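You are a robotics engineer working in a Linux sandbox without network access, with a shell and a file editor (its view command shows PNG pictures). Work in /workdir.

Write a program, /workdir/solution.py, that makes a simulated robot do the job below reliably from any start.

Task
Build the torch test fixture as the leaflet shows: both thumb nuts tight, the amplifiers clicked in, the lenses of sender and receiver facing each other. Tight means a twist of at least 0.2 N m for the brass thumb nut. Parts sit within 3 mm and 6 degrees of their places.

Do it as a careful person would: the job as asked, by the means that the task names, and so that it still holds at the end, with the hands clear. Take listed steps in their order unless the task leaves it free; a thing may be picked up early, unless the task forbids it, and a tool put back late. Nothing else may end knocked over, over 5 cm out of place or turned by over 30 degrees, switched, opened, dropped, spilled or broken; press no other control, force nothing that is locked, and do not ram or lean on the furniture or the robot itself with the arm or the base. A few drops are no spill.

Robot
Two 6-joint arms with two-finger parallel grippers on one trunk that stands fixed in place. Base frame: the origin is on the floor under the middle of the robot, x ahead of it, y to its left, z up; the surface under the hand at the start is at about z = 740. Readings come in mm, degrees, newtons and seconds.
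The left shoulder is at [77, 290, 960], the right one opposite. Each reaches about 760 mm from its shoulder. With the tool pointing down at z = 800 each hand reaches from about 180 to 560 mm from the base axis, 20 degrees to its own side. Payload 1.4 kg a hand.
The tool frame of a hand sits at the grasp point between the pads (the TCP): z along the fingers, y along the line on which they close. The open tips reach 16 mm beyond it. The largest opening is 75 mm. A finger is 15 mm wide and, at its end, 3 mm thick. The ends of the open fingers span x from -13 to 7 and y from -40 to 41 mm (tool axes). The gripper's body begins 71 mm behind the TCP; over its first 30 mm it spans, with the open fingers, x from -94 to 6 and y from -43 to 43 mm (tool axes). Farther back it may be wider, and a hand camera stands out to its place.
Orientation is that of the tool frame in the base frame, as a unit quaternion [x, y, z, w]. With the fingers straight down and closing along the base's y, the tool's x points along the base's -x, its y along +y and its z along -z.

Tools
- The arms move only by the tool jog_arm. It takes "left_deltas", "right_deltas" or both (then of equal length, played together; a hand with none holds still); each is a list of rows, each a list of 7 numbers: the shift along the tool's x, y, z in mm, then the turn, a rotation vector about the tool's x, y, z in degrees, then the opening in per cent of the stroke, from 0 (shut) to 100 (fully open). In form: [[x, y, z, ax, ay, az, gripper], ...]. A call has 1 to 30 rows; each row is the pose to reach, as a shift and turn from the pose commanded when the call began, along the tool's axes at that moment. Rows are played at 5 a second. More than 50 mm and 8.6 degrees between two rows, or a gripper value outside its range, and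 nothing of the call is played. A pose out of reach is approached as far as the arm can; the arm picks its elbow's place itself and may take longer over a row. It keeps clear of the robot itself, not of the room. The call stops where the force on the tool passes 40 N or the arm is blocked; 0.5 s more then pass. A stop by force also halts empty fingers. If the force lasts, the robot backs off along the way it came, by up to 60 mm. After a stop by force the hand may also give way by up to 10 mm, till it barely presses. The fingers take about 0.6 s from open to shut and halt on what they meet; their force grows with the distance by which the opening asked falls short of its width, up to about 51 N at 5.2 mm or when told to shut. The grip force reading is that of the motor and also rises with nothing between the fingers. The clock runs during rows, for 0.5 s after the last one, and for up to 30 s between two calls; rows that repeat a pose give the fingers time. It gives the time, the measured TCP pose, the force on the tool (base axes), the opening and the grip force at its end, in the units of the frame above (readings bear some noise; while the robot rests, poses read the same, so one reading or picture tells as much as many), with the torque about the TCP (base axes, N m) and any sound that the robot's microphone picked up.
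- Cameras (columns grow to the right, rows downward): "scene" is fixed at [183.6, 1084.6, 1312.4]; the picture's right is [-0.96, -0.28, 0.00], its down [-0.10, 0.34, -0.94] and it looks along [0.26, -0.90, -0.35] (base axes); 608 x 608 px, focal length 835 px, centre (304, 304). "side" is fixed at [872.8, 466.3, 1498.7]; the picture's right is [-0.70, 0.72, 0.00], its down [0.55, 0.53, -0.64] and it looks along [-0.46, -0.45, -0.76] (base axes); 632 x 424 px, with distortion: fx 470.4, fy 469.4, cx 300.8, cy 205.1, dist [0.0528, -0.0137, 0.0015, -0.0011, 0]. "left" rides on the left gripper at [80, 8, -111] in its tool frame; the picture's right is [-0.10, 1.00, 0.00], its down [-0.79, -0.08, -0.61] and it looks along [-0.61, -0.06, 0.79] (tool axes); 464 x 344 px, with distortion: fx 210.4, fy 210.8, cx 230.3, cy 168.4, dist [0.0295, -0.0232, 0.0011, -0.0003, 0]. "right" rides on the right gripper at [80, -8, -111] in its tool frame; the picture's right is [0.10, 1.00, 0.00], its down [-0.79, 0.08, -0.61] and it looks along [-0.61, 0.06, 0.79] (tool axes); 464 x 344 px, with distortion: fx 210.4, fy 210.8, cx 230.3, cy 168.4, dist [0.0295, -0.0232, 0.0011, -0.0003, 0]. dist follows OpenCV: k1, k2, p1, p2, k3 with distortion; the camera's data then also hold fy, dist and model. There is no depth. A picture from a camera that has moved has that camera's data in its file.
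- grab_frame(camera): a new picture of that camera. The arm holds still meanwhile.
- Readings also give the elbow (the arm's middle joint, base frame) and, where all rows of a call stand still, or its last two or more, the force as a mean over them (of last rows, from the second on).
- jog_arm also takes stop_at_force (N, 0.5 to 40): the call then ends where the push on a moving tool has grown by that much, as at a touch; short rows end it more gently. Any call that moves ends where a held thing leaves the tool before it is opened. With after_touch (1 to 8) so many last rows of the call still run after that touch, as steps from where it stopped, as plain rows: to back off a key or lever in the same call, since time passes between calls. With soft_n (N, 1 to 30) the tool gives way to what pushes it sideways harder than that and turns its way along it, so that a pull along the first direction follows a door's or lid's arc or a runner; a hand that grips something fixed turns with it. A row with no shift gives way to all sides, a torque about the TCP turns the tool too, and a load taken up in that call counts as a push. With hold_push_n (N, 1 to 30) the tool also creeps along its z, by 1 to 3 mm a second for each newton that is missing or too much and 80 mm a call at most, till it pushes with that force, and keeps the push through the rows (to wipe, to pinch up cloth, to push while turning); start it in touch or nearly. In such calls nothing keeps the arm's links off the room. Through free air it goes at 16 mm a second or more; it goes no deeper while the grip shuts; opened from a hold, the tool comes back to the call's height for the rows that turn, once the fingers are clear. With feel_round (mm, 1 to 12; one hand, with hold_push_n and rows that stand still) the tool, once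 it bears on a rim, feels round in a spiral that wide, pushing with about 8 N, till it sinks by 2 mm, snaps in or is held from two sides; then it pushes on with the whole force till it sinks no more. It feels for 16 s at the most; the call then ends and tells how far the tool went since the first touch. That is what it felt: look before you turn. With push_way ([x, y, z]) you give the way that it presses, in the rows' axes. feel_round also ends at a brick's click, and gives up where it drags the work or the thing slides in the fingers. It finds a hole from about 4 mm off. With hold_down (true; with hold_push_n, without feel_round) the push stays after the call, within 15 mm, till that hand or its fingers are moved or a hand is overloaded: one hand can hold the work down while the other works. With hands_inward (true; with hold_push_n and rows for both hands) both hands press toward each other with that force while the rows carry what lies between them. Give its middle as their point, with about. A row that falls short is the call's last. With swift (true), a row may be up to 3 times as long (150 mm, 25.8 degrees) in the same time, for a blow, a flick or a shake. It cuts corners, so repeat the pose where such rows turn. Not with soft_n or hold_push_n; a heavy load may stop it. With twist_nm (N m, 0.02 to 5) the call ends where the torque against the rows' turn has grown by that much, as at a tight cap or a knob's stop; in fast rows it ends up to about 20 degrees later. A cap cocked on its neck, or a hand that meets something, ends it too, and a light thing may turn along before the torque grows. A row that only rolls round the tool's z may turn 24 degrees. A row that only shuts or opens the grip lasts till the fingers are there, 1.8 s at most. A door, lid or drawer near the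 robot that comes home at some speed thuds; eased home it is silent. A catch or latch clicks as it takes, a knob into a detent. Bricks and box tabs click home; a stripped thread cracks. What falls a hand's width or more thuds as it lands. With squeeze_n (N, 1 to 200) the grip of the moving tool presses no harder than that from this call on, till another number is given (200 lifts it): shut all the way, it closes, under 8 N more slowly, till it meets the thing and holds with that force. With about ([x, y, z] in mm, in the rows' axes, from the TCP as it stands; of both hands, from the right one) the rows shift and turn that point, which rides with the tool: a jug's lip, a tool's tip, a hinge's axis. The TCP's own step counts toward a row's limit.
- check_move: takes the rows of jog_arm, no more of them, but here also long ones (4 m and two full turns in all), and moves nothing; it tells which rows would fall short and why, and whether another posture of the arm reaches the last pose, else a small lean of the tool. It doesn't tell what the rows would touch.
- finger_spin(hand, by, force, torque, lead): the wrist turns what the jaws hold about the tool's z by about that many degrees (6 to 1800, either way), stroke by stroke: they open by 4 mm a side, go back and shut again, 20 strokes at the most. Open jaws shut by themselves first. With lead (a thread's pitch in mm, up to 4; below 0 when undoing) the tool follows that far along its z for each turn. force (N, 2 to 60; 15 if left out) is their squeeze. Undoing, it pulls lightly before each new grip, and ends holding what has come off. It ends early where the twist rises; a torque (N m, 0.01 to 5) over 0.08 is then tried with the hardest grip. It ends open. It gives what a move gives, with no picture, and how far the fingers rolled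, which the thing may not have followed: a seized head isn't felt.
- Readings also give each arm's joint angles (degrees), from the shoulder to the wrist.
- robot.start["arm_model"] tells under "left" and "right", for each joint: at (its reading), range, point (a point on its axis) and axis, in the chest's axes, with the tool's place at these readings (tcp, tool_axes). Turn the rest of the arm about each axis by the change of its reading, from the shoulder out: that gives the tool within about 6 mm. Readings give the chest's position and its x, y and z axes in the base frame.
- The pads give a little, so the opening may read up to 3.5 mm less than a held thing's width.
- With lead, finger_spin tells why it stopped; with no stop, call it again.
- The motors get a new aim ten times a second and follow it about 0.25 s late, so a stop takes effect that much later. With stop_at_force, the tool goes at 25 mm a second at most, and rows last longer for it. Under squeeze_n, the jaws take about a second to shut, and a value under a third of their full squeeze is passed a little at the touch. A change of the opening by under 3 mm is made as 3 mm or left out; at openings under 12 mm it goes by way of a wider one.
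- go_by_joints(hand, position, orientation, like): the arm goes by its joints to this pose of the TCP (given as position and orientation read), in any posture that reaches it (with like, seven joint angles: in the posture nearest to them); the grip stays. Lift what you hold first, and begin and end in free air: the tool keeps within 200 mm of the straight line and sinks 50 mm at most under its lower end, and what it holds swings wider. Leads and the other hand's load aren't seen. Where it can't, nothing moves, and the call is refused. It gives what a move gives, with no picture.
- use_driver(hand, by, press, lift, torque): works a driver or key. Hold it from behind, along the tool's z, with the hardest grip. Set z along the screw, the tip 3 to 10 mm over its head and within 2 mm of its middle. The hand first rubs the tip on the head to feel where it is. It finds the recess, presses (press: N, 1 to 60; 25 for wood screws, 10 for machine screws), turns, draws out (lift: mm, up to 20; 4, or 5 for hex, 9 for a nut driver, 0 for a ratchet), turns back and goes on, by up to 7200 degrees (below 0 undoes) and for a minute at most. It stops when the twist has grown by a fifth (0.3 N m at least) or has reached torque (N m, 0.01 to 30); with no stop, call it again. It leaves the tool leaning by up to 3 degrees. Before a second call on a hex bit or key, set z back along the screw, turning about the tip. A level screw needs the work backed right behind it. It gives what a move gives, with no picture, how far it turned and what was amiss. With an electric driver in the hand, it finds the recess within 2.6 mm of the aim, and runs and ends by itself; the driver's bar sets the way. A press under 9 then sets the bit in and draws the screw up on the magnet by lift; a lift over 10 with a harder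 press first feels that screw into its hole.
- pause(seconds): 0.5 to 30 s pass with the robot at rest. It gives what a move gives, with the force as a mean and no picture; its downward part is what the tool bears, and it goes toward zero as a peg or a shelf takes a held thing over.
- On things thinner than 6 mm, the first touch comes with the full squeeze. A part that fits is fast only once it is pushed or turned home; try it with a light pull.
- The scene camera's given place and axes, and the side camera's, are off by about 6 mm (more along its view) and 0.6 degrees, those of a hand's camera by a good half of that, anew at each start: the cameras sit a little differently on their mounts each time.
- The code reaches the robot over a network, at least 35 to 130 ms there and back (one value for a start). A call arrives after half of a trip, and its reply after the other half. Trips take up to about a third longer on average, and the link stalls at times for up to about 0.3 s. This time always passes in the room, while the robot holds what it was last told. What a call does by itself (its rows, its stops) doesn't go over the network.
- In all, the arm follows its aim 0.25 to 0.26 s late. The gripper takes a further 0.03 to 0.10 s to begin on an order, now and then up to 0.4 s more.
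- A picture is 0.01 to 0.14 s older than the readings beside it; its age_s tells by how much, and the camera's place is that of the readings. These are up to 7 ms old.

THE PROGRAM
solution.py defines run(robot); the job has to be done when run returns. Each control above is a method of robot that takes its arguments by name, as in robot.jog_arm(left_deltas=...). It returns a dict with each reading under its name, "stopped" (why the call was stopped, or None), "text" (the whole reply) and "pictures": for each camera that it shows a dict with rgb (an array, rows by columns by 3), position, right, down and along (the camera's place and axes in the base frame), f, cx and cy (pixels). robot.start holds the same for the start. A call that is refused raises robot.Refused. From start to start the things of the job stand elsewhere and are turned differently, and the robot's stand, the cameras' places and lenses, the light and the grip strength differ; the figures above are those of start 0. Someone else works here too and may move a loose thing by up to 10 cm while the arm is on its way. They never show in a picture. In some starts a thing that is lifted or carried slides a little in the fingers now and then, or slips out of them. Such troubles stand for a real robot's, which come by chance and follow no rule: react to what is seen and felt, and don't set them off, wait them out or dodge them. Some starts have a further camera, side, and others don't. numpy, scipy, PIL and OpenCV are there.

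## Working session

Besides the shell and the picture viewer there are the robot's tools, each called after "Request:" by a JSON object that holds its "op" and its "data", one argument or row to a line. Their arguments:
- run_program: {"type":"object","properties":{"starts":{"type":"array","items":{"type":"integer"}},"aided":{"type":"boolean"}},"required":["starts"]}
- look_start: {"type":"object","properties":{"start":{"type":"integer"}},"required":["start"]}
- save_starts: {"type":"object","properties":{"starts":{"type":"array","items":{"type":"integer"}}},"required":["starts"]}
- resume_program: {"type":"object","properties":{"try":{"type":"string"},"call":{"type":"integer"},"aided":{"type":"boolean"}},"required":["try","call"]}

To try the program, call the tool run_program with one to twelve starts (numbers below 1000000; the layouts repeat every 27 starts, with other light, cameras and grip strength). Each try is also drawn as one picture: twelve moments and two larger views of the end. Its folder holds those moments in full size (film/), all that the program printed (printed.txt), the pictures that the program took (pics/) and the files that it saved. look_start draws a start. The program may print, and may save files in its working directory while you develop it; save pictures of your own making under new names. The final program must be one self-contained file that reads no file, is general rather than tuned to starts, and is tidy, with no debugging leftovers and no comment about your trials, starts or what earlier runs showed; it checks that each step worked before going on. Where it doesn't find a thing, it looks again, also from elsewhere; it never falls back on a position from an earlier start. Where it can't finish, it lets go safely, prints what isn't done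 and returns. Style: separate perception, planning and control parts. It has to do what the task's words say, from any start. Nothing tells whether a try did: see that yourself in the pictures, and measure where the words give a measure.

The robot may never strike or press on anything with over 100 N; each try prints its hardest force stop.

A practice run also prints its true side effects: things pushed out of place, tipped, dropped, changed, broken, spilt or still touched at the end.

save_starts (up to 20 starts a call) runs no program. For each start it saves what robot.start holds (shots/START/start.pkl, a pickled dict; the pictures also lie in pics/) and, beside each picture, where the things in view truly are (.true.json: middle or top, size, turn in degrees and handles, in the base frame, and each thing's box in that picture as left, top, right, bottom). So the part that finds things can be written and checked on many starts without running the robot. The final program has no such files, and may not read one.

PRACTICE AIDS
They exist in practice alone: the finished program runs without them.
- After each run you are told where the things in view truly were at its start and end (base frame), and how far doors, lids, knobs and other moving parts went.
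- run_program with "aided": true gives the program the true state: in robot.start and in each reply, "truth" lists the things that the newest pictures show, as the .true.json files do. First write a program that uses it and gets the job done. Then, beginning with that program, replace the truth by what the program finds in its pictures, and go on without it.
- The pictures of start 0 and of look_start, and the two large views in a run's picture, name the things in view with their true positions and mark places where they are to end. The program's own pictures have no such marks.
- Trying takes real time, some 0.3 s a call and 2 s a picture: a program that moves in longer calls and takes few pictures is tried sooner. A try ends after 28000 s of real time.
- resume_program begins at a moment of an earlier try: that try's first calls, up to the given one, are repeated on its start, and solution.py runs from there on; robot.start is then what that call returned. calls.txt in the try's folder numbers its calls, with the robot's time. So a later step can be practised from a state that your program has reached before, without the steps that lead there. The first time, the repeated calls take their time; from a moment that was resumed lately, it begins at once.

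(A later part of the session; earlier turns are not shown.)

```bash
cd /workdir && cat src/j_skills.py src/k_job.py
```

```text
# ----------------------------------------------------------------------------
# Control: picking, placing, fitting and fastening
# ----------------------------------------------------------------------------
PECKS = ([(0.0, 0.0)] * 2 + [1.7 * about(2, angle)[:2, 0] for angle in (0, 180, 90, 270)]
         + [3.0 * about(2, angle)[:2, 0] for angle in (45, 225, 135, 315)])
STAND_OFF, SEAT_PLAY = 7.0, 0.7
THREAD_LENGTH, THREAD_PITCH, NUT_TWIST = 6.0, 1.0, 0.28
RUNNING_SQUEEZE, TIGHTENING_SQUEEZE = 22, 40


def is_near(kind, a, b, shift, angle):
    offset, turned = kind.offset(a, b)
    return np.linalg.norm(offset) < shift and turned < angle


def pinched(tool, planned, place):
    """How a part sits in the hand once the pads have centred and squared it; planned is the tool pose aimed at."""
    aimed, in_hand = inverse(tool) @ planned @ pose(PAD_CENTRE), inverse(tool) @ place
    return pose(aimed[:3, 3] * (1, 0, 1), swing(aimed[:3, 1], EY)) @ pose(-aimed[:3, 3]) @ in_hand


class Hands:
    """The things that a hand does to a part. Each checks its outcome and raises Trouble if that is amiss."""

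    def __init__(self, workplace):
        self.place, self.bench, self.eyes, self.arms = workplace, workplace.bench, workplace.eyes, workplace.arms

    def hover_over(self, part, seat):
        """Brings a hand over a part, ready for the grasp that suits the part as it is seen from there."""
        for _ in range(4):
            if part.lead < CLEAR_LEAD:
                self.place.study(part, 3)
            pick, planned = plan_pick(self.arms, self.bench, part, seat), part.pose
            if pick is None:
                raise Trouble(f"no hand can get hold of the {part.kind.name}")
            arm, opening = pick.arm, min(pick.width + FINGER_ROOM, FULL_OPENING)
            self.place.travel(arm, plan_hover(arm, pick.tool, self.place.scene(arm), opening), opening)
            views = self.eyes.look_round(arm)
            sighting = self.eyes.sight(part, [views[0].taken_as_exact()] + views[1:])
            if sighting and sighting.belief > FAIR_BELIEF:
                part.accept(sighting)
                part.lead = max(part.lead, CLEAR_LEAD * (len(part.views) > 5))
                if is_near(part.kind, planned, part.pose, 5, 9):
                    tools = part.pose @ part.kind.symmetries @ inverse(planned) @ pick.tool
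                    return replace(pick, tool=min(tools, key=lambda t: np.linalg.norm(twist_between(t, pick.tool))))
            elif not self.place.confirm(part):
                raise Trouble(f"the {part.kind.name} is not where it was")
        raise Trouble(f"the {part.kind.name} looks different each time")

    @staticmethod
    def close_in(arm, tool):
        """Takes the open fingers from above a tool pose down to it."""
        out = way_out(tool)
        height = (arm.tool[2, 3] - tool[2, 3]) / out[2]
        if height > 36:
            arm.reach(shifted(tool, 28 * out), PAD_CENTRE, 12)
        arm.trim(shifted(tool, (arm.tool[2, 3] - tool[2, 3]) / out[2] * out), PAD_CENTRE, tolerance=2.0, tries=2)
        for _ in range(3):
            arm.reach(tool, PAD_CENTRE)
            error = arm.error(tool, PAD_CENTRE)[:3] @ tool[:3, :3]
            if np.all(np.abs(error) < (2.0, 3.0, 1.8)):
                break
        arm.relax()
        if np.any(np.abs(error) > (5, 6.5, 5)):
            arm.mishaps.append(arm.posture_for(tool))
            raise Trouble("the fingers do not get down to the part")

    def pick(self, part, seat):
        """Takes up a part, and returns the arm that holds it."""
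        pick = self.hover_over(part, seat)
        arm = pick.arm
        self.close_in(arm, pick.tool)
        tool = arm.tool
        arm.set_grip(0)
        part.views, part.seat, part.fastened = [], None, False
        if not pick.width - 4 < arm.opening < pick.width + 2.5:
            part.lead = 0
            arm.mishaps.append(arm.q)
            raise Trouble(f"the fingers did not close on the {part.kind.name} as they should")
        arm.held, arm.in_hand, arm.load = part, pinched(tool, pick.tool, part.pose), part.kind.weight
        self.place.withdraw(arm)
        self.check_hold(arm, [self.eyes.look(arm.hand)])
        return arm

    def check_hold(self, arm, views):
        if arm.opening < 5:
            raise Trouble(f"the {arm.held.kind.name} has slipped out of the hand")
        in_hand = self.eyes.sight_held(arm, views)
        if in_hand is not None:
            arm.in_hand, arm.held.pose = in_hand, arm.tool @ in_hand

    def carry(self, arm, home, height):
        """Takes the held part to above a pose and looks; False if it has shifted so far that it needs a new plan."""
        in_hand, base = arm.in_hand, self.bench.base
        tool = shifted(home, height * EZ) @ inverse(in_hand)
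        self.place.travel(arm, plan_hover(arm, tool, self.place.scene(arm), least=12))
        self.check_hold(arm, self.eyes.look_round(arm))
        return is_near(arm.held.kind, in_hand, arm.in_hand, 4, 6) and is_near(PLATE, base, self.bench.base, 4, 2)

    def deliver(self, arm, seat):
        """Takes the held part to its seat, or to a rest on the mat from which it can be taken up better."""
        for _ in range(4):
            plan, goal = plan_place(self.arms, self.bench, arm, seat), self.bench.goal(seat)
            if plan is None:
                break
            home, is_seat = plan
            if self.carry(arm, home, seat.travel if is_seat else 0):
                return self.fit(arm, seat, inverse(goal) @ home) if is_seat else self.set_down(arm, home)
        self.put_aside(arm)

    def put_aside(self, arm):
        home = plan_rest(self.bench, arm)
        if home is None:
            raise Trouble(f"there is no room to put the {arm.held.kind.name} down")
        self.carry(arm, home, 0)
        self.set_down(arm, home)

    def set_down(self, arm, home):
        part, point = arm.held, arm.in_hand[:3, 3]
        tool = home @ inverse(arm.in_hand)
        arm.reach(shifted(tool, 5 * EZ), point)
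        for _ in range(3):
            arm.rise(arm.error(tool, point)[2] - 1.5, point, 2)
            if arm.error(tool, point)[2] > -0.8:
                break
        self.release(arm, pose(np.r_[part.position[:2], home[2, 3]], home[:3, :3]))
        sighting = self.eyes.sight(part, self.eyes.look_round(arm))
        if sighting and sighting.belief > FAIR_BELIEF:
            part.accept(sighting)
        elif not self.place.confirm(part):
            raise Trouble(f"the {part.kind.name} did not stay where it was put down")

    def release(self, arm, place):
        """Opens the fingers as far as there is room, leaving the part at a pose, and withdraws."""
        part, openings = arm.held, np.minimum(arm.opening + np.array([14.0, 11, 8.5, 6.5]), FULL_OPENING)
        gaps = ball_gaps(arm.hand, np.array([arm.tool] * 4), openings, self.bench.shape(part))[:, FINGERS].min(1)
        arm.let_go(openings[np.argmax(gaps > min(gaps.max() - 0.5, 1.5))])
        part.pose = place
        self.place.withdraw(arm)

    def fit(self, arm, seat, symmetry):
        """Works the held part into its seat, lets go, and checks that it sits there."""
        part = arm.held
        for count, offset in enumerate(PECKS):
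            if count and count % 2 == 0:
                self.place.withdraw(arm)
                self.check_hold(arm, self.eyes.look_round(arm))
            home = self.bench.goal(seat) @ symmetry
            mouth = apply(arm.in_hand @ inverse(home), home[:3, 3] + part.kind.bottom * EZ)
            entry = shifted(home @ inverse(arm.in_hand), (*offset, seat.travel))
            if self.peck(arm, entry, mouth) and self.sink(arm, seat, entry, mouth):
                self.release(arm, shifted(home, THREAD_LENGTH * (part.kind is NUT) * EZ))
                return self.check_seat(part, seat, self.eyes.look_round(arm))
            arm.relax()
            arm.glide(arm.line((arm.error(entry, mouth)[2] + 5) * EZ, mouth, 99)[-1:], 6)
        part.lead = 0
        arm.mishaps.append(arm.q)
        self.place.withdraw(arm)
        self.put_aside(arm)
        raise Trouble(f"the {part.kind.name} does not go in")

    @staticmethod
    def peck(arm, entry, mouth):
        """Sets a part's mouth on its seat's and rubs it round there; whether it has sunk in."""
        slope = arm.calibration.jacobian(arm.q, apply(entry, mouth))[:3, 1]
        slope /= slope[2]
        for _ in range(3):
            arm.reach(shifted(entry, STAND_OFF * slope), mouth, 6)
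            error = arm.error(shifted(entry, STAND_OFF * slope), mouth)
            if abs(error[2]) < 2.2 and np.linalg.norm(error[:2]) < 5:
                break
        arm.trim(shifted(entry, -arm.error(entry, mouth)[2] * slope), mouth, span=75 * (arm.held.kind is PLATE))
        arm.rise(arm.error(entry, mouth)[2] - 2, mouth, 2)
        arm.work_down(np.tile(arm.q, (12, 1)), 2.5, mouth, np.linspace(1.5, 3.5, 12))
        return arm.error(entry, mouth)[2] > 2.2

    @staticmethod
    def sink(arm, seat, entry, mouth):
        """Eases a part that has entered its seat down to the bottom; whether it has got far enough to be let go."""
        travel = seat.travel - THREAD_LENGTH * (seat.kind is NUT)
        for force in (3, 4, 6, 8):
            depth = arm.error(entry, mouth)[2]
            way = arm.line(-max(travel - depth, 0.5) * EZ, mouth, 2.5)
            arm.work_down(np.r_[way, np.tile(way[-1], (5, 1))], force, mouth, 1.8)
            gained, depth = arm.error(entry, mouth)[2] - depth, arm.error(entry, mouth)[2]
            if depth > travel - 1.5 or gained < 0.5 and force > 3:
                break
        if depth < min(travel - 2.5, max(0.5 * travel, 6)):
            return False
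        return Hands.click_in(arm, mouth) if seat.kind is AMPLIFIER else True

    @staticmethod
    def click_in(arm, mouth):
        """Lets an amplifier find its feet in its slot, grips it anew and presses until it is heard to click."""
        arm.relax()
        arm.heard = ""
        arm.set_grip(arm.opening + 8)
        arm.set_grip(0)
        for force in (9, 13, 17, 21, 25):
            arm.work_down(np.tile(arm.q, (6, 1)), force, mouth, 1.0)
            arm.held.fastened = "snap" in arm.heard or "click" in arm.heard
            if arm.held.fastened:
                break
        return arm.held.fastened

    def check_seat(self, part, seat, views):
        """Gives a part its seat if it is seen there, from a second side if need be."""
        def is_seated():
            shift, angle = part.kind.offset(self.bench.goal(seat), part.pose)
            height = THREAD_LENGTH * (part.kind is NUT and not part.fastened)
            return np.linalg.norm(shift[:2]) < 3.5 and -3.5 < shift[2] < height + 2.8 and angle < 5.5

        part.seat, part.views, expected = seat, [], part.pose
        sighting = self.eyes.sight(part, views)
        if sighting and sighting.belief > LEAST_BELIEF:
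            part.accept(sighting)
        if not (sighting and sighting.belief > LEAST_BELIEF and is_seated()):
            part.pose = expected
            if not self.place.study(part, 3):
                part.lose()
            if part.lost or not is_seated():
                part.seat, part.fastened = None, False
                raise Trouble(f"the {part.kind.name} does not sit in its place")
        goal = self.bench.goal(seat)[:3, 3]
        play = np.clip(0.6 * (part.position - goal)[:2], -SEAT_PLAY, SEAT_PLAY)
        part.pose, part.views = pose(np.r_[goal[:2] + play, expected[2, 3]], expected[:3, :3]), []

    def tighten(self, nut):
        """Runs a nut down its stud in strokes, until it twice in a row resists with the twist asked for."""
        seat, turned, stalled = nut.seat, 0.0, False
        while not nut.fastened:
            if turned > 360 * (THREAD_LENGTH / THREAD_PITCH + 4):
                raise Trouble("the thumb nut does not come tight")
            stroke, position = plan_stroke(self.arms, self.bench, nut), nut.position
            if stroke is None:
                raise Trouble("no hand can turn the thumb nut")
            arm, grasp, sweep = stroke
            opening, angle = NUT.widths[0] + FINGER_ROOM, 0.0
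            self.place.travel(arm, plan_hover(arm, shifted(grasp, position), self.place.scene(arm), opening), opening)
            self.eyes.look_round(arm)
            self.close_in(arm, shifted(grasp, nut.position))
            for count in range(int(np.ceil(1250 / sweep))):
                if count:
                    self.swing_back(arm, shifted(grasp, nut.position), nut.position, angle)
                angle, stalls = self.stroke(arm, nut, *((min(sweep, 45), 3) if stalled else (sweep, 7)))
                nut.fastened, turned, stalled = stalled and stalls and angle < 25, turned + angle, stalls
                if nut.fastened:
                    break
            self.place.withdraw(arm)
            self.check_seat(nut, seat, self.eyes.look_round(arm))

    def stroke(self, arm, nut, sweep, pace):
        """Grips a nut and turns it at a pace in degrees a row; returns the angle, and whether the nut stopped it."""
        opening, thread_left = arm.grip, nut.position[2] - self.bench.goal(nut.seat)[2, 3]
        is_running = thread_left > THREAD_PITCH * (0.6 + sweep / 360)
        arm.set_grip(0, RUNNING_SQUEEZE if is_running else TIGHTENING_SQUEEZE)
        if not NUT.widths[0] - 4 < arm.opening < NUT.widths[0] + 2.5:
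            raise Trouble("the fingers did not close on the thumb nut as they should")
        start, stalls = arm.tool, False
        try:
            arm.follow(arm.circle(start, nut.position, -sweep * easing(sweep / pace)),
                       extra=arm.bearing(arm.q, 0.8, PAD_CENTRE), **({} if is_running else {"twist_nm": NUT_TWIST}))
        except Stopped as stop:
            stalls = "torque" in str(stop)
            if not stalls:
                raise
        angle = (30 - twist_between(start, arm.tool)[5]) % 360 - 30
        nut.pose = shifted(nut.pose, -min(THREAD_PITCH * angle / 360, thread_left) * EZ)
        arm.let_go(opening)
        return angle, stalls

    @staticmethod
    def swing_back(arm, tool, centre, angle):
        """Takes the open fingers back round a nut, by an angle, to the tool pose at which a stroke begins."""
        arm.follow(arm.circle(tool, centre, angle * (easing(abs(angle) / 7.5) - 1)))
        for _ in range(2):
            if np.any(np.abs(arm.error(tool, PAD_CENTRE)[:3] @ tool[:3, :3]) > (2.5, 3.0, 2.5)):
                arm.reach(tool, PAD_CENTRE)
# ----------------------------------------------------------------------------
# The job: the leaflet's steps in their order
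# ----------------------------------------------------------------------------
ATTEMPTS = 12


class Job:
    def __init__(self, robot):
        self.place, self.seats = Workplace(robot), leaflet_steps()
        self.bench, self.arms, self.hands = self.place.bench, self.place.arms, Hands(self.place)

    def is_done(self, seat):
        part = self.bench.occupant(seat)
        return bool(part) and (part.fastened or seat.kind not in (NUT, AMPLIFIER))

    def choose(self, seat):
        """The loose part that is easiest to get to a seat."""
        def cost(part):
            pick = plan_pick(self.arms, self.bench, part, seat)
            in_the_way = np.linalg.norm((part.position - self.bench.goal(seat)[:3, 3])[:2]) < 25
            return (pick.cost if pick else 50) - 100 * in_the_way

        loose = [part for part in self.bench.parts if part.kind is seat.kind and not part.seat]
        found = [part for part in loose if not part.lost or self.place.find(part)]
        if not found:
            raise Trouble(f"the {seat.kind.name} is nowhere to be seen")
        return found[0] if len(found) == 1 else min(found, key=cost)

    def work_on(self, seat):
        """Does the next thing that a seat needs."""
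        part = self.bench.occupant(seat)
        if part and seat.kind is NUT:
            return self.hands.tighten(part)
        arm = next((arm for arm in self.arms if arm.held), None) or self.hands.pick(self.choose(seat), seat)
        self.hands.deliver(arm, seat)

    def recover(self):
        """Gets the hands clear after trouble, and notes a part that has left the hand."""
        for arm in self.arms:
            part = arm.held
            if part and arm.opening < 5:
                part.lose()
            if arm.grip == 0 and (not part or part.lost):
                arm.let_go(min(max(arm.opening + FINGER_ROOM, 30), FULL_OPENING))
        self.place.back_off()

    def check_host(self, seat):
        """Makes sure that the post or holder which is to carry a part still stands in its place."""
        host = self.bench.occupant(seat.host)
        if host and host.kind is not PLATE and not any(arm.held for arm in self.arms):
            self.hands.check_seat(host, seat.host, [])

    def inspect(self):
        """Looks over the parts on top of the finished fixture; one that has left its place reopens its step."""
        hosts = [seat.host for seat in self.seats]
        views = [view for middle in ((0, 50, 800), (0, -100, 815))
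                 for view in self.place.views_of(apply(self.bench.base, middle), 200, 1)]
        for seat in self.seats:
            if seat not in hosts and seat.kind not in (BUFFER, NUT):
                self.hands.check_seat(self.bench.occupant(seat), seat, views)

    def build(self):
        attempts, troubled = collections.Counter(), False
        while True:
            seat = next((seat for seat in self.seats if not self.is_done(seat)), None)
            attempts[seat] += 1
            if attempts[seat] > ATTEMPTS:
                raise Trouble(f"the {seat.kind.name} could not be fitted" if seat else "the last look does not succeed")
            try:
                if troubled:
                    self.recover()
                if seat is None:
                    return self.inspect()
                if troubled:
                    self.check_host(seat)
                troubled = False
                self.work_on(seat)
            except Trouble as trouble:
                print("Trying again:", trouble)
                troubled = True

    def finish(self):
        """Leaves nothing in the hands and the hands clear."""
        self.recover()
        for arm in self.arms:
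            if arm.held:
                self.hands.put_aside(arm)
        for arm in sorted(self.arms, key=self.place.is_parked):
            self.place.park(arm)


def run(robot):
    job = Job(robot)
    try:
        job.place.set_up()
        job.build()
    except Trouble as trouble:
        print("Stopping:", trouble)
    try:
        job.finish()
    except Trouble as trouble:
        print("Could not clear away:", trouble)
    missing = [seat.kind.name for seat in job.seats if not job.is_done(seat)]
    print("Not done: " + ", ".join(missing) if missing else "The fixture is built.")
```

```bash
cd /workdir && cat src/d_vision.py
```

```text
# ----------------------------------------------------------------------------
# Perception: pictures and the edges of known solids in them
# ----------------------------------------------------------------------------
SWELL, CREASE_CONTRAST = 0.35, np.array([0, 0, 0, 0.58])


class View:
    """A picture with its lens and the camera's pose (x right, y down, z along)."""

    def __init__(self, picture, balance=np.ones(3)):
        self.raw = np.asarray(picture["rgb"])[..., :3]
        self.height, self.width = self.raw.shape[:2]
        self.focal = np.array([picture["f"], picture.get("fy", picture["f"])], float)
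        self.middle = np.array([picture["cx"], picture["cy"]], float)
        self.lens = np.array(picture.get("dist", np.zeros(5)), float)
        self.given = pose(picture["position"], Rotation.from_matrix(
            np.stack([picture["right"], picture["down"], picture["along"]], 1)).as_matrix())
        self.pose, self.doubt, self.located = self.given, doubt_of(0.01, 0.01), False
        self.camera, self.posture = None, None
        self.free = np.ones((self.height, self.width), np.uint8)
        self.set_balance(balance)

    def set_balance(self, balance):
        self.balance = balance.astype(np.float32)
        self.light = cv2.GaussianBlur((self.raw * self.balance / 128) ** 2.2, (0, 0), 0.5)

    def image(self, blur):
        return cv2.GaussianBlur(self.raw * self.balance, (0, 0), blur)

    def taken_as_exact(self):
        exact = copy.copy(self)
        exact.doubt = doubt_of(0.005, 0.002)
        return exact

    @property
    def eye(self):
        return self.pose[:3, 3]

    def depth(self, points):
        return (points - self.eye) @ self.pose[:3, 2]

    def project(self, points):
        local = (np.asarray(points, float) - self.eye) @ self.pose[:3, :3]
        depth = np.maximum(local[..., 2], 1e-3)
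        x, y = np.clip(local[..., 0] / depth, -9, 9), np.clip(local[..., 1] / depth, -9, 9)
        k1, k2, p1, p2, k3 = self.lens
        r2 = np.minimum(x * x + y * y, 2.2)
        radial = 1 + r2 * (k1 + r2 * (k2 + r2 * k3))
        bent = np.stack([x * radial + 2 * p1 * x * y + p2 * (r2 + 2 * x * x),
                         y * radial + 2 * p2 * x * y + p1 * (r2 + 2 * y * y)], -1)
        return bent * self.focal + self.middle

    def rays(self, pixels):
        matrix = np.array([[self.focal[0], 0, self.middle[0]], [0, self.focal[1], self.middle[1]], [0, 0, 1]])
        flat = cv2.undistortPoints(np.asarray(pixels, float).reshape(-1, 1, 2), matrix, self.lens)[:, 0]
        return unit(np.c_[flat, np.ones(len(flat))]) @ self.pose[:3, :3].T

    def on_level(self, pixels, height):
        rays = self.rays(pixels)
        return self.eye + rays * ((height - self.eye[2]) / np.minimum(rays[:, 2], -1e-3))[:, None]

    def shows(self, pixels, border=2):
        """Whether pixels lie in the picture and clear of the camera's own gripper."""
        u, v = np.round(pixels[..., 0]).astype(int), np.round(pixels[..., 1]).astype(int)
        inside = (u >= border) & (v >= border) & (u < self.width - border) & (v < self.height - border)
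        return inside & (self.free[np.clip(v, 0, self.height - 1), np.clip(u, 0, self.width - 1)] > 0)

    @staticmethod
    def sample(pixels, image):
        flat = pixels.reshape(-1, 2).astype(np.float32)
        padded = np.zeros((len(flat) // 1024 + 1, 1024, 2), np.float32)
        padded.reshape(-1, 2)[:len(flat)] = flat
        values = cv2.remap(image, padded, None, cv2.INTER_LINEAR, borderMode=cv2.BORDER_REPLICATE)
        return values.reshape((-1,) + image.shape[2:])[:len(flat)].reshape(pixels.shape[:-1] + image.shape[2:])


@dataclass
class Edges:
    """Points on a shape's outline, with the colour step that each should show in the picture."""
    points: np.ndarray
    across: np.ndarray
    contrast: np.ndarray
    found: np.ndarray = None
    weight: np.ndarray = None

    def __len__(self):
        return len(self.points)

    def moved(self, t):
        return replace(self, points=apply(t, self.points), across=self.across @ t[:3, :3].T)


def visible_edges(view, shape, others=None, spacing=3.0, creases=False):
    """The edges of shape that the view shows, given the other solids round it."""
    scene = shape if others is None else shape + others
    points, tangents, owner = shape.outline(view.eye, spacing / view.focal[0], creases)
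    keep = view.shows(view.project(points)) & (view.depth(points) > 30)
    points, tangents, owner = points[keep], tangents[keep], owner[keep]
    rays, distance = unit(points - view.eye), np.linalg.norm(points - view.eye, axis=1)
    side = unit(np.cross(rays, tangents))
    step = side * 0.35 / view.focal[0]
    depth, index = scene.cast(view.eye, unit(np.r_[rays - step, rays + step]))
    depth, index = depth.reshape(2, -1), index.reshape(2, -1)
    slack = 1.0 + distance * 0.01
    own = (index == owner) & (np.abs(depth - distance) < 4 * slack)
    flip = own[1] & ~own[0]
    side[flip] *= -1
    beyond_index, beyond_depth = np.where(flip, index[0], index[1]), np.where(flip, depth[0], depth[1])
    inner = shape.material[owner]
    outer = np.where(beyond_index >= 0, scene.material[beyond_index], MATERIAL["room"])
    keep = (own[0] != own[1]) & (beyond_depth > distance - slack) & (CONTRAST[inner, outer].any(1))
    contrast = np.where(keep[:, None], CONTRAST[inner, outer], CREASE_CONTRAST)
    keep |= creases & own[0] & own[1] & (shape.half[owner, 2] > 1)
    return Edges(points[keep], side[keep], contrast[keep])


def edge_normals(view, edges):
    """The edges' pixels, their outward normals there, and the pixel shift along these per mm in space."""
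    pixels = view.project(edges.points)
    local = view.project(edges.points[:, None] + np.eye(3) * 0.1) - pixels[:, None]
    tangent = np.einsum("nij,ni->nj", local, np.cross(edges.across, unit(edges.points - view.eye)))
    normal = unit(tangent[:, ::-1] * [1, -1])
    normal *= np.sign(np.einsum("nij,ni,nj->n", local, edges.across, normal))[:, None]
    return pixels, normal, np.einsum("nij,nj->ni", local, normal) * 10


def edge_profiles(view, edges, pixels, normal, reach):
    """How strongly the expected colour step shows at each half pixel along the normals; 1 is a clear edge."""
    offsets = np.arange(-reach - 1, reach + 1.01, 0.5)
    line = pixels[:, None] + normal[:, None] * offsets[:, None]
    sideways = (normal[:, ::-1] * [1, -1])[:, None]
    colours = sum(view.sample(line + s * sideways, view.light) for s in (-1, 0, 1)) / 3
    step = colours[:, :-3] - colours[:, 3:]
    slope = np.where(edges.contrast[:, 3:] > 0, np.linalg.norm(step, axis=2) * edges.contrast[:, 3:],
                     np.einsum("nkc,nc->nk", step, edges.contrast[:, :3]))
    level = colours.mean((1, 2))[:, None] + 0.1
    clear = view.shows(line, 0)
    return (offsets[:-3] + offsets[3:]) / 2, slope / level / 0.26 * (clear[:, :-3] & clear[:, 3:])


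def peaks_of(slope):
    inner = slope[:, 1:-1]
    return inner * ((inner >= slope[:, :-2]) & (inner > slope[:, 2:]) & (np.minimum(slope[:, :-2], slope[:, 2:]) > 0))


def match_edges(view, edges, reach):
    """Look for each edge within reach pixels of where it should be."""
    pixels, normal, _ = edge_normals(view, edges)
    offsets, slope = edge_profiles(view, edges, pixels, normal, reach)
    strength = peaks_of(slope)
    best = np.argmax(np.sqrt(strength) * np.exp(-0.5 * (offsets[1:-1] / reach) ** 2), 1)
    rows = np.arange(len(edges))
    before, top, after = (slope[rows, best + k] for k in range(3))
    fine = 0.25 * (after - before) / np.maximum(2 * top - before - after, 1e-6)
    edges.found = pixels + normal * (offsets[best + 1] + np.clip(fine, -0.25, 0.25))[:, None]
    edges.weight = np.clip((strength[rows, best] - 0.15) / 0.85, 0, 1)
    return edges


def edge_jacobian(edges, gradient, centre):
    return np.c_[gradient, np.radians(np.cross(edges.points - centre, gradient))]


def edge_equations(view, edges, centre, scale):
    """Normal equations for the twist (mm, degrees about centre) that takes the edges to where they were found.

    Blur and shadow make an outline look a little fat or thin all round, which is allowed for."""
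    pixels, normal, gradient = edge_normals(view, edges)
    error = np.sum((edges.found - pixels) * normal, 1)
    weight = edges.weight / (1 + (error / scale) ** 2) ** 2
    columns = np.c_[edge_jacobian(edges, gradient, centre), error]
    swelling = weight @ columns
    products = columns.T * weight @ columns - np.outer(swelling, swelling) / (weight.sum() + (scale / SWELL) ** 2)
    return products[:6, :6] / scale ** 2, products[:6, 6] / scale ** 2, weight


@dataclass
class Fit:
    """A pose found in pictures, what the edges tell about it, and how many of those expected were seen."""
    pose: np.ndarray
    information: np.ndarray
    seen: float
    expected: int

    @property
    def share(self):
        return self.seen / (self.expected + 5)

    @property
    def merit(self):
        return self.seen - 0.25 * self.expected


def align(views, shape, guess, doubt, others=None, reaches=(6, 4, 2.5, 1.5), start=None, spacing=3.0, creases=False):
    """Move a shape from its guessed pose until its edges lie on those in the views.

    Each view may be off by its own doubt, so each gets a slack of its own."""
    current, trust = guess if start is None else start, np.linalg.inv(doubt)
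    slack = np.zeros((len(views), 6))
    levers = [carry_over(guess[:3, 3] - view.eye) for view in views]
    give = [lever @ view.doubt @ lever.T for lever, view in zip(levers, views)]
    for reach in reaches:
        places = [nudged(current, s) for s in slack]
        edges = [visible_edges(view, shape.at(place), others, spacing, creases) for view, place in zip(views, places)]
        matched = [match_edges(view, e, reach).moved(inverse(place)) for view, e, place in zip(views, edges, places)]
        for _ in range(2):
            terms, seen = [], 0.0
            for view, edges, s, g in zip(views, matched, slack, give):
                place = nudged(current, s)
                matrix, vector, weight = edge_equations(view, edges.moved(place), place[:3, 3], 0.45 + 0.33 * reach)
                softened = np.linalg.inv(np.eye(6) + matrix @ g)
                terms.append((softened @ matrix, softened @ (vector + matrix @ s)))
                seen += weight.sum()
            information = sum(matrix for matrix, _ in terms)
            step = np.linalg.solve(information + trust,
                                   sum(vector for _, vector in terms) - trust @ twist_between(guess, current))
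            slack = np.array([g @ (vector - matrix @ step) for g, (matrix, vector) in zip(give, terms)])
            current = nudged(current, step)
    return Fit(current, information, seen, sum(map(len, matched)))


def search(view, shape, guess, doubt, others, reach, keep=3):
    """A few promising poses to start from, for a shape that may lie up to reach pixels off."""
    edges = visible_edges(view, shape.at(guess), others, 7.0)
    if len(edges) < 10:
        return [guess]
    pixels, normal, gradient = edge_normals(view, edges)
    offsets, slope = edge_profiles(view, edges, pixels, normal, reach)
    strength = np.clip(peaks_of(slope), 0, 1).astype(np.float32)
    jacobian, root = edge_jacobian(edges, gradient, guess[:3, 3]), np.linalg.cholesky(doubt)
    random, rows = np.random.default_rng(0), np.arange(len(edges))
    best = np.zeros((1, 6))
    for scatter, blur, count in ((1.2, 3.0, 3000), (0.3, 1.8, 1200), (0.12, 1.0, 1200)):
        smooth = cv2.GaussianBlur(strength, (0, 1), 2 * blur) * 5 * blur
        draws = best[np.arange(count) % len(best)] + scatter * random.normal(size=(count, 6))
        columns = np.round((draws @ root.T @ jacobian.T - offsets[1]) * 2).astype(int)
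        inside = (columns >= 0) & (columns < smooth.shape[1])
        score = np.sum(np.minimum(smooth, 1)[rows, columns * inside] * inside, 1) - 0.5 * np.sum(draws ** 2, 1)
        best = draws[np.argsort(-score)[:24]]
    return [nudged(guess, root @ draw) for draw in best[::len(best) // keep]]


def locate_camera(view, landmarks, others, doubt):
    """Where the camera stands, from the landmarks in its picture; the fit's pose is the camera's."""
    origin = pose(view.eye)
    shape, exact = landmarks.at(inverse(origin)), view.taken_as_exact()
    blur = view.focal[0] * (np.sqrt(np.trace(doubt[:3, :3])) / 250 + np.radians(np.sqrt(np.trace(doubt[3:, 3:]))))
    starts = search(exact, shape, origin, doubt, others, min(int(2.2 * blur), 45)) if blur > 3.5 else [origin]
    fit = max((align([exact], shape, origin, doubt, others, (5, 3, 1.5), start, 4.0) for start in starts),
              key=lambda f: f.seen)
    return replace(fit, pose=origin @ inverse(fit.pose) @ view.pose)


def silhouette(view, centres, radii, margin):
    """The pixels that the hull of some balls covers, grown by a margin in mm."""
    angle = np.radians(np.arange(0, 360, 45))
    ring = np.c_[np.cos(angle), np.sin(angle)] @ view.pose[:3, :2].T
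    points = (centres[:, None] + ring * (radii + margin)[:, None, None]).reshape(-1, 3)
    pixels = view.project(points[view.depth(points) > 25])
    mask = np.zeros((view.height, view.width), np.uint8)
    if len(pixels) > 2:
        cv2.fillConvexPoly(mask, cv2.convexHull(np.round(pixels * 16).astype(np.int32)), 255, cv2.LINE_AA, 4)
    return mask


def mat_balance(view, scene):
    """The gains that make the mat a neutral grey in this camera, or None if too little of it shows."""
    pixels = np.mgrid[4:view.width:8, 4:view.height:8].reshape(2, -1).T.astype(float)
    index = scene.cast(view.eye, view.rays(pixels))[1]
    on_mat = pixels[(index >= 0) & (scene.material[index] == MATERIAL["mat"]) & view.shows(pixels)]
    return 110 / np.median(view.sample(on_mat, view.raw), 0) if len(on_mat) > 60 else None


TIP_BLUR = np.array([0.3, 0.0, 2.4])  # the thin, rounded tips look this much shorter than they are


def find_mount(views, mount, opening):
    """Where a hand's camera truly sits in the tool's frame, from the fingertips that all its pictures show."""
    view = copy.copy(views[0])
    view.pose = mount
    backdrop = np.percentile([v.raw.mean(2) for v in views], 70, axis=0).astype(np.float32)
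    slopes, shifts = [], []
    for side in (1, -1):
        balls = (FINGERTIP[:, :3] + opening / 2 * EY) * (1, side, 1)
        apex = balls[3]
        u, v = np.round(view.project(apex)).astype(int)
        template = 255 - silhouette(view, balls, FINGERTIP[:, 3], 0.3)[v - 8:v + 20, u - 12:u + 12].astype(np.float32)
        match = cv2.matchTemplate(backdrop[v - 24:v + 36, u - 28:u + 28], template, cv2.TM_CCOEFF_NORMED)
        _, quality, _, best = cv2.minMaxLoc(cv2.resize(match, None, fx=8, fy=8, interpolation=cv2.INTER_CUBIC))
        if quality < 0.6:
            return None
        shifts.append((np.array(best) + 0.5) / 8 - 16.5)
        slopes.append((view.project(apex - np.eye(3)) - view.project(apex)).T)
    return shifted(mount, np.linalg.lstsq(np.concatenate(slopes), np.concatenate(shifts), rcond=None)[0] - TIP_BLUR)
```

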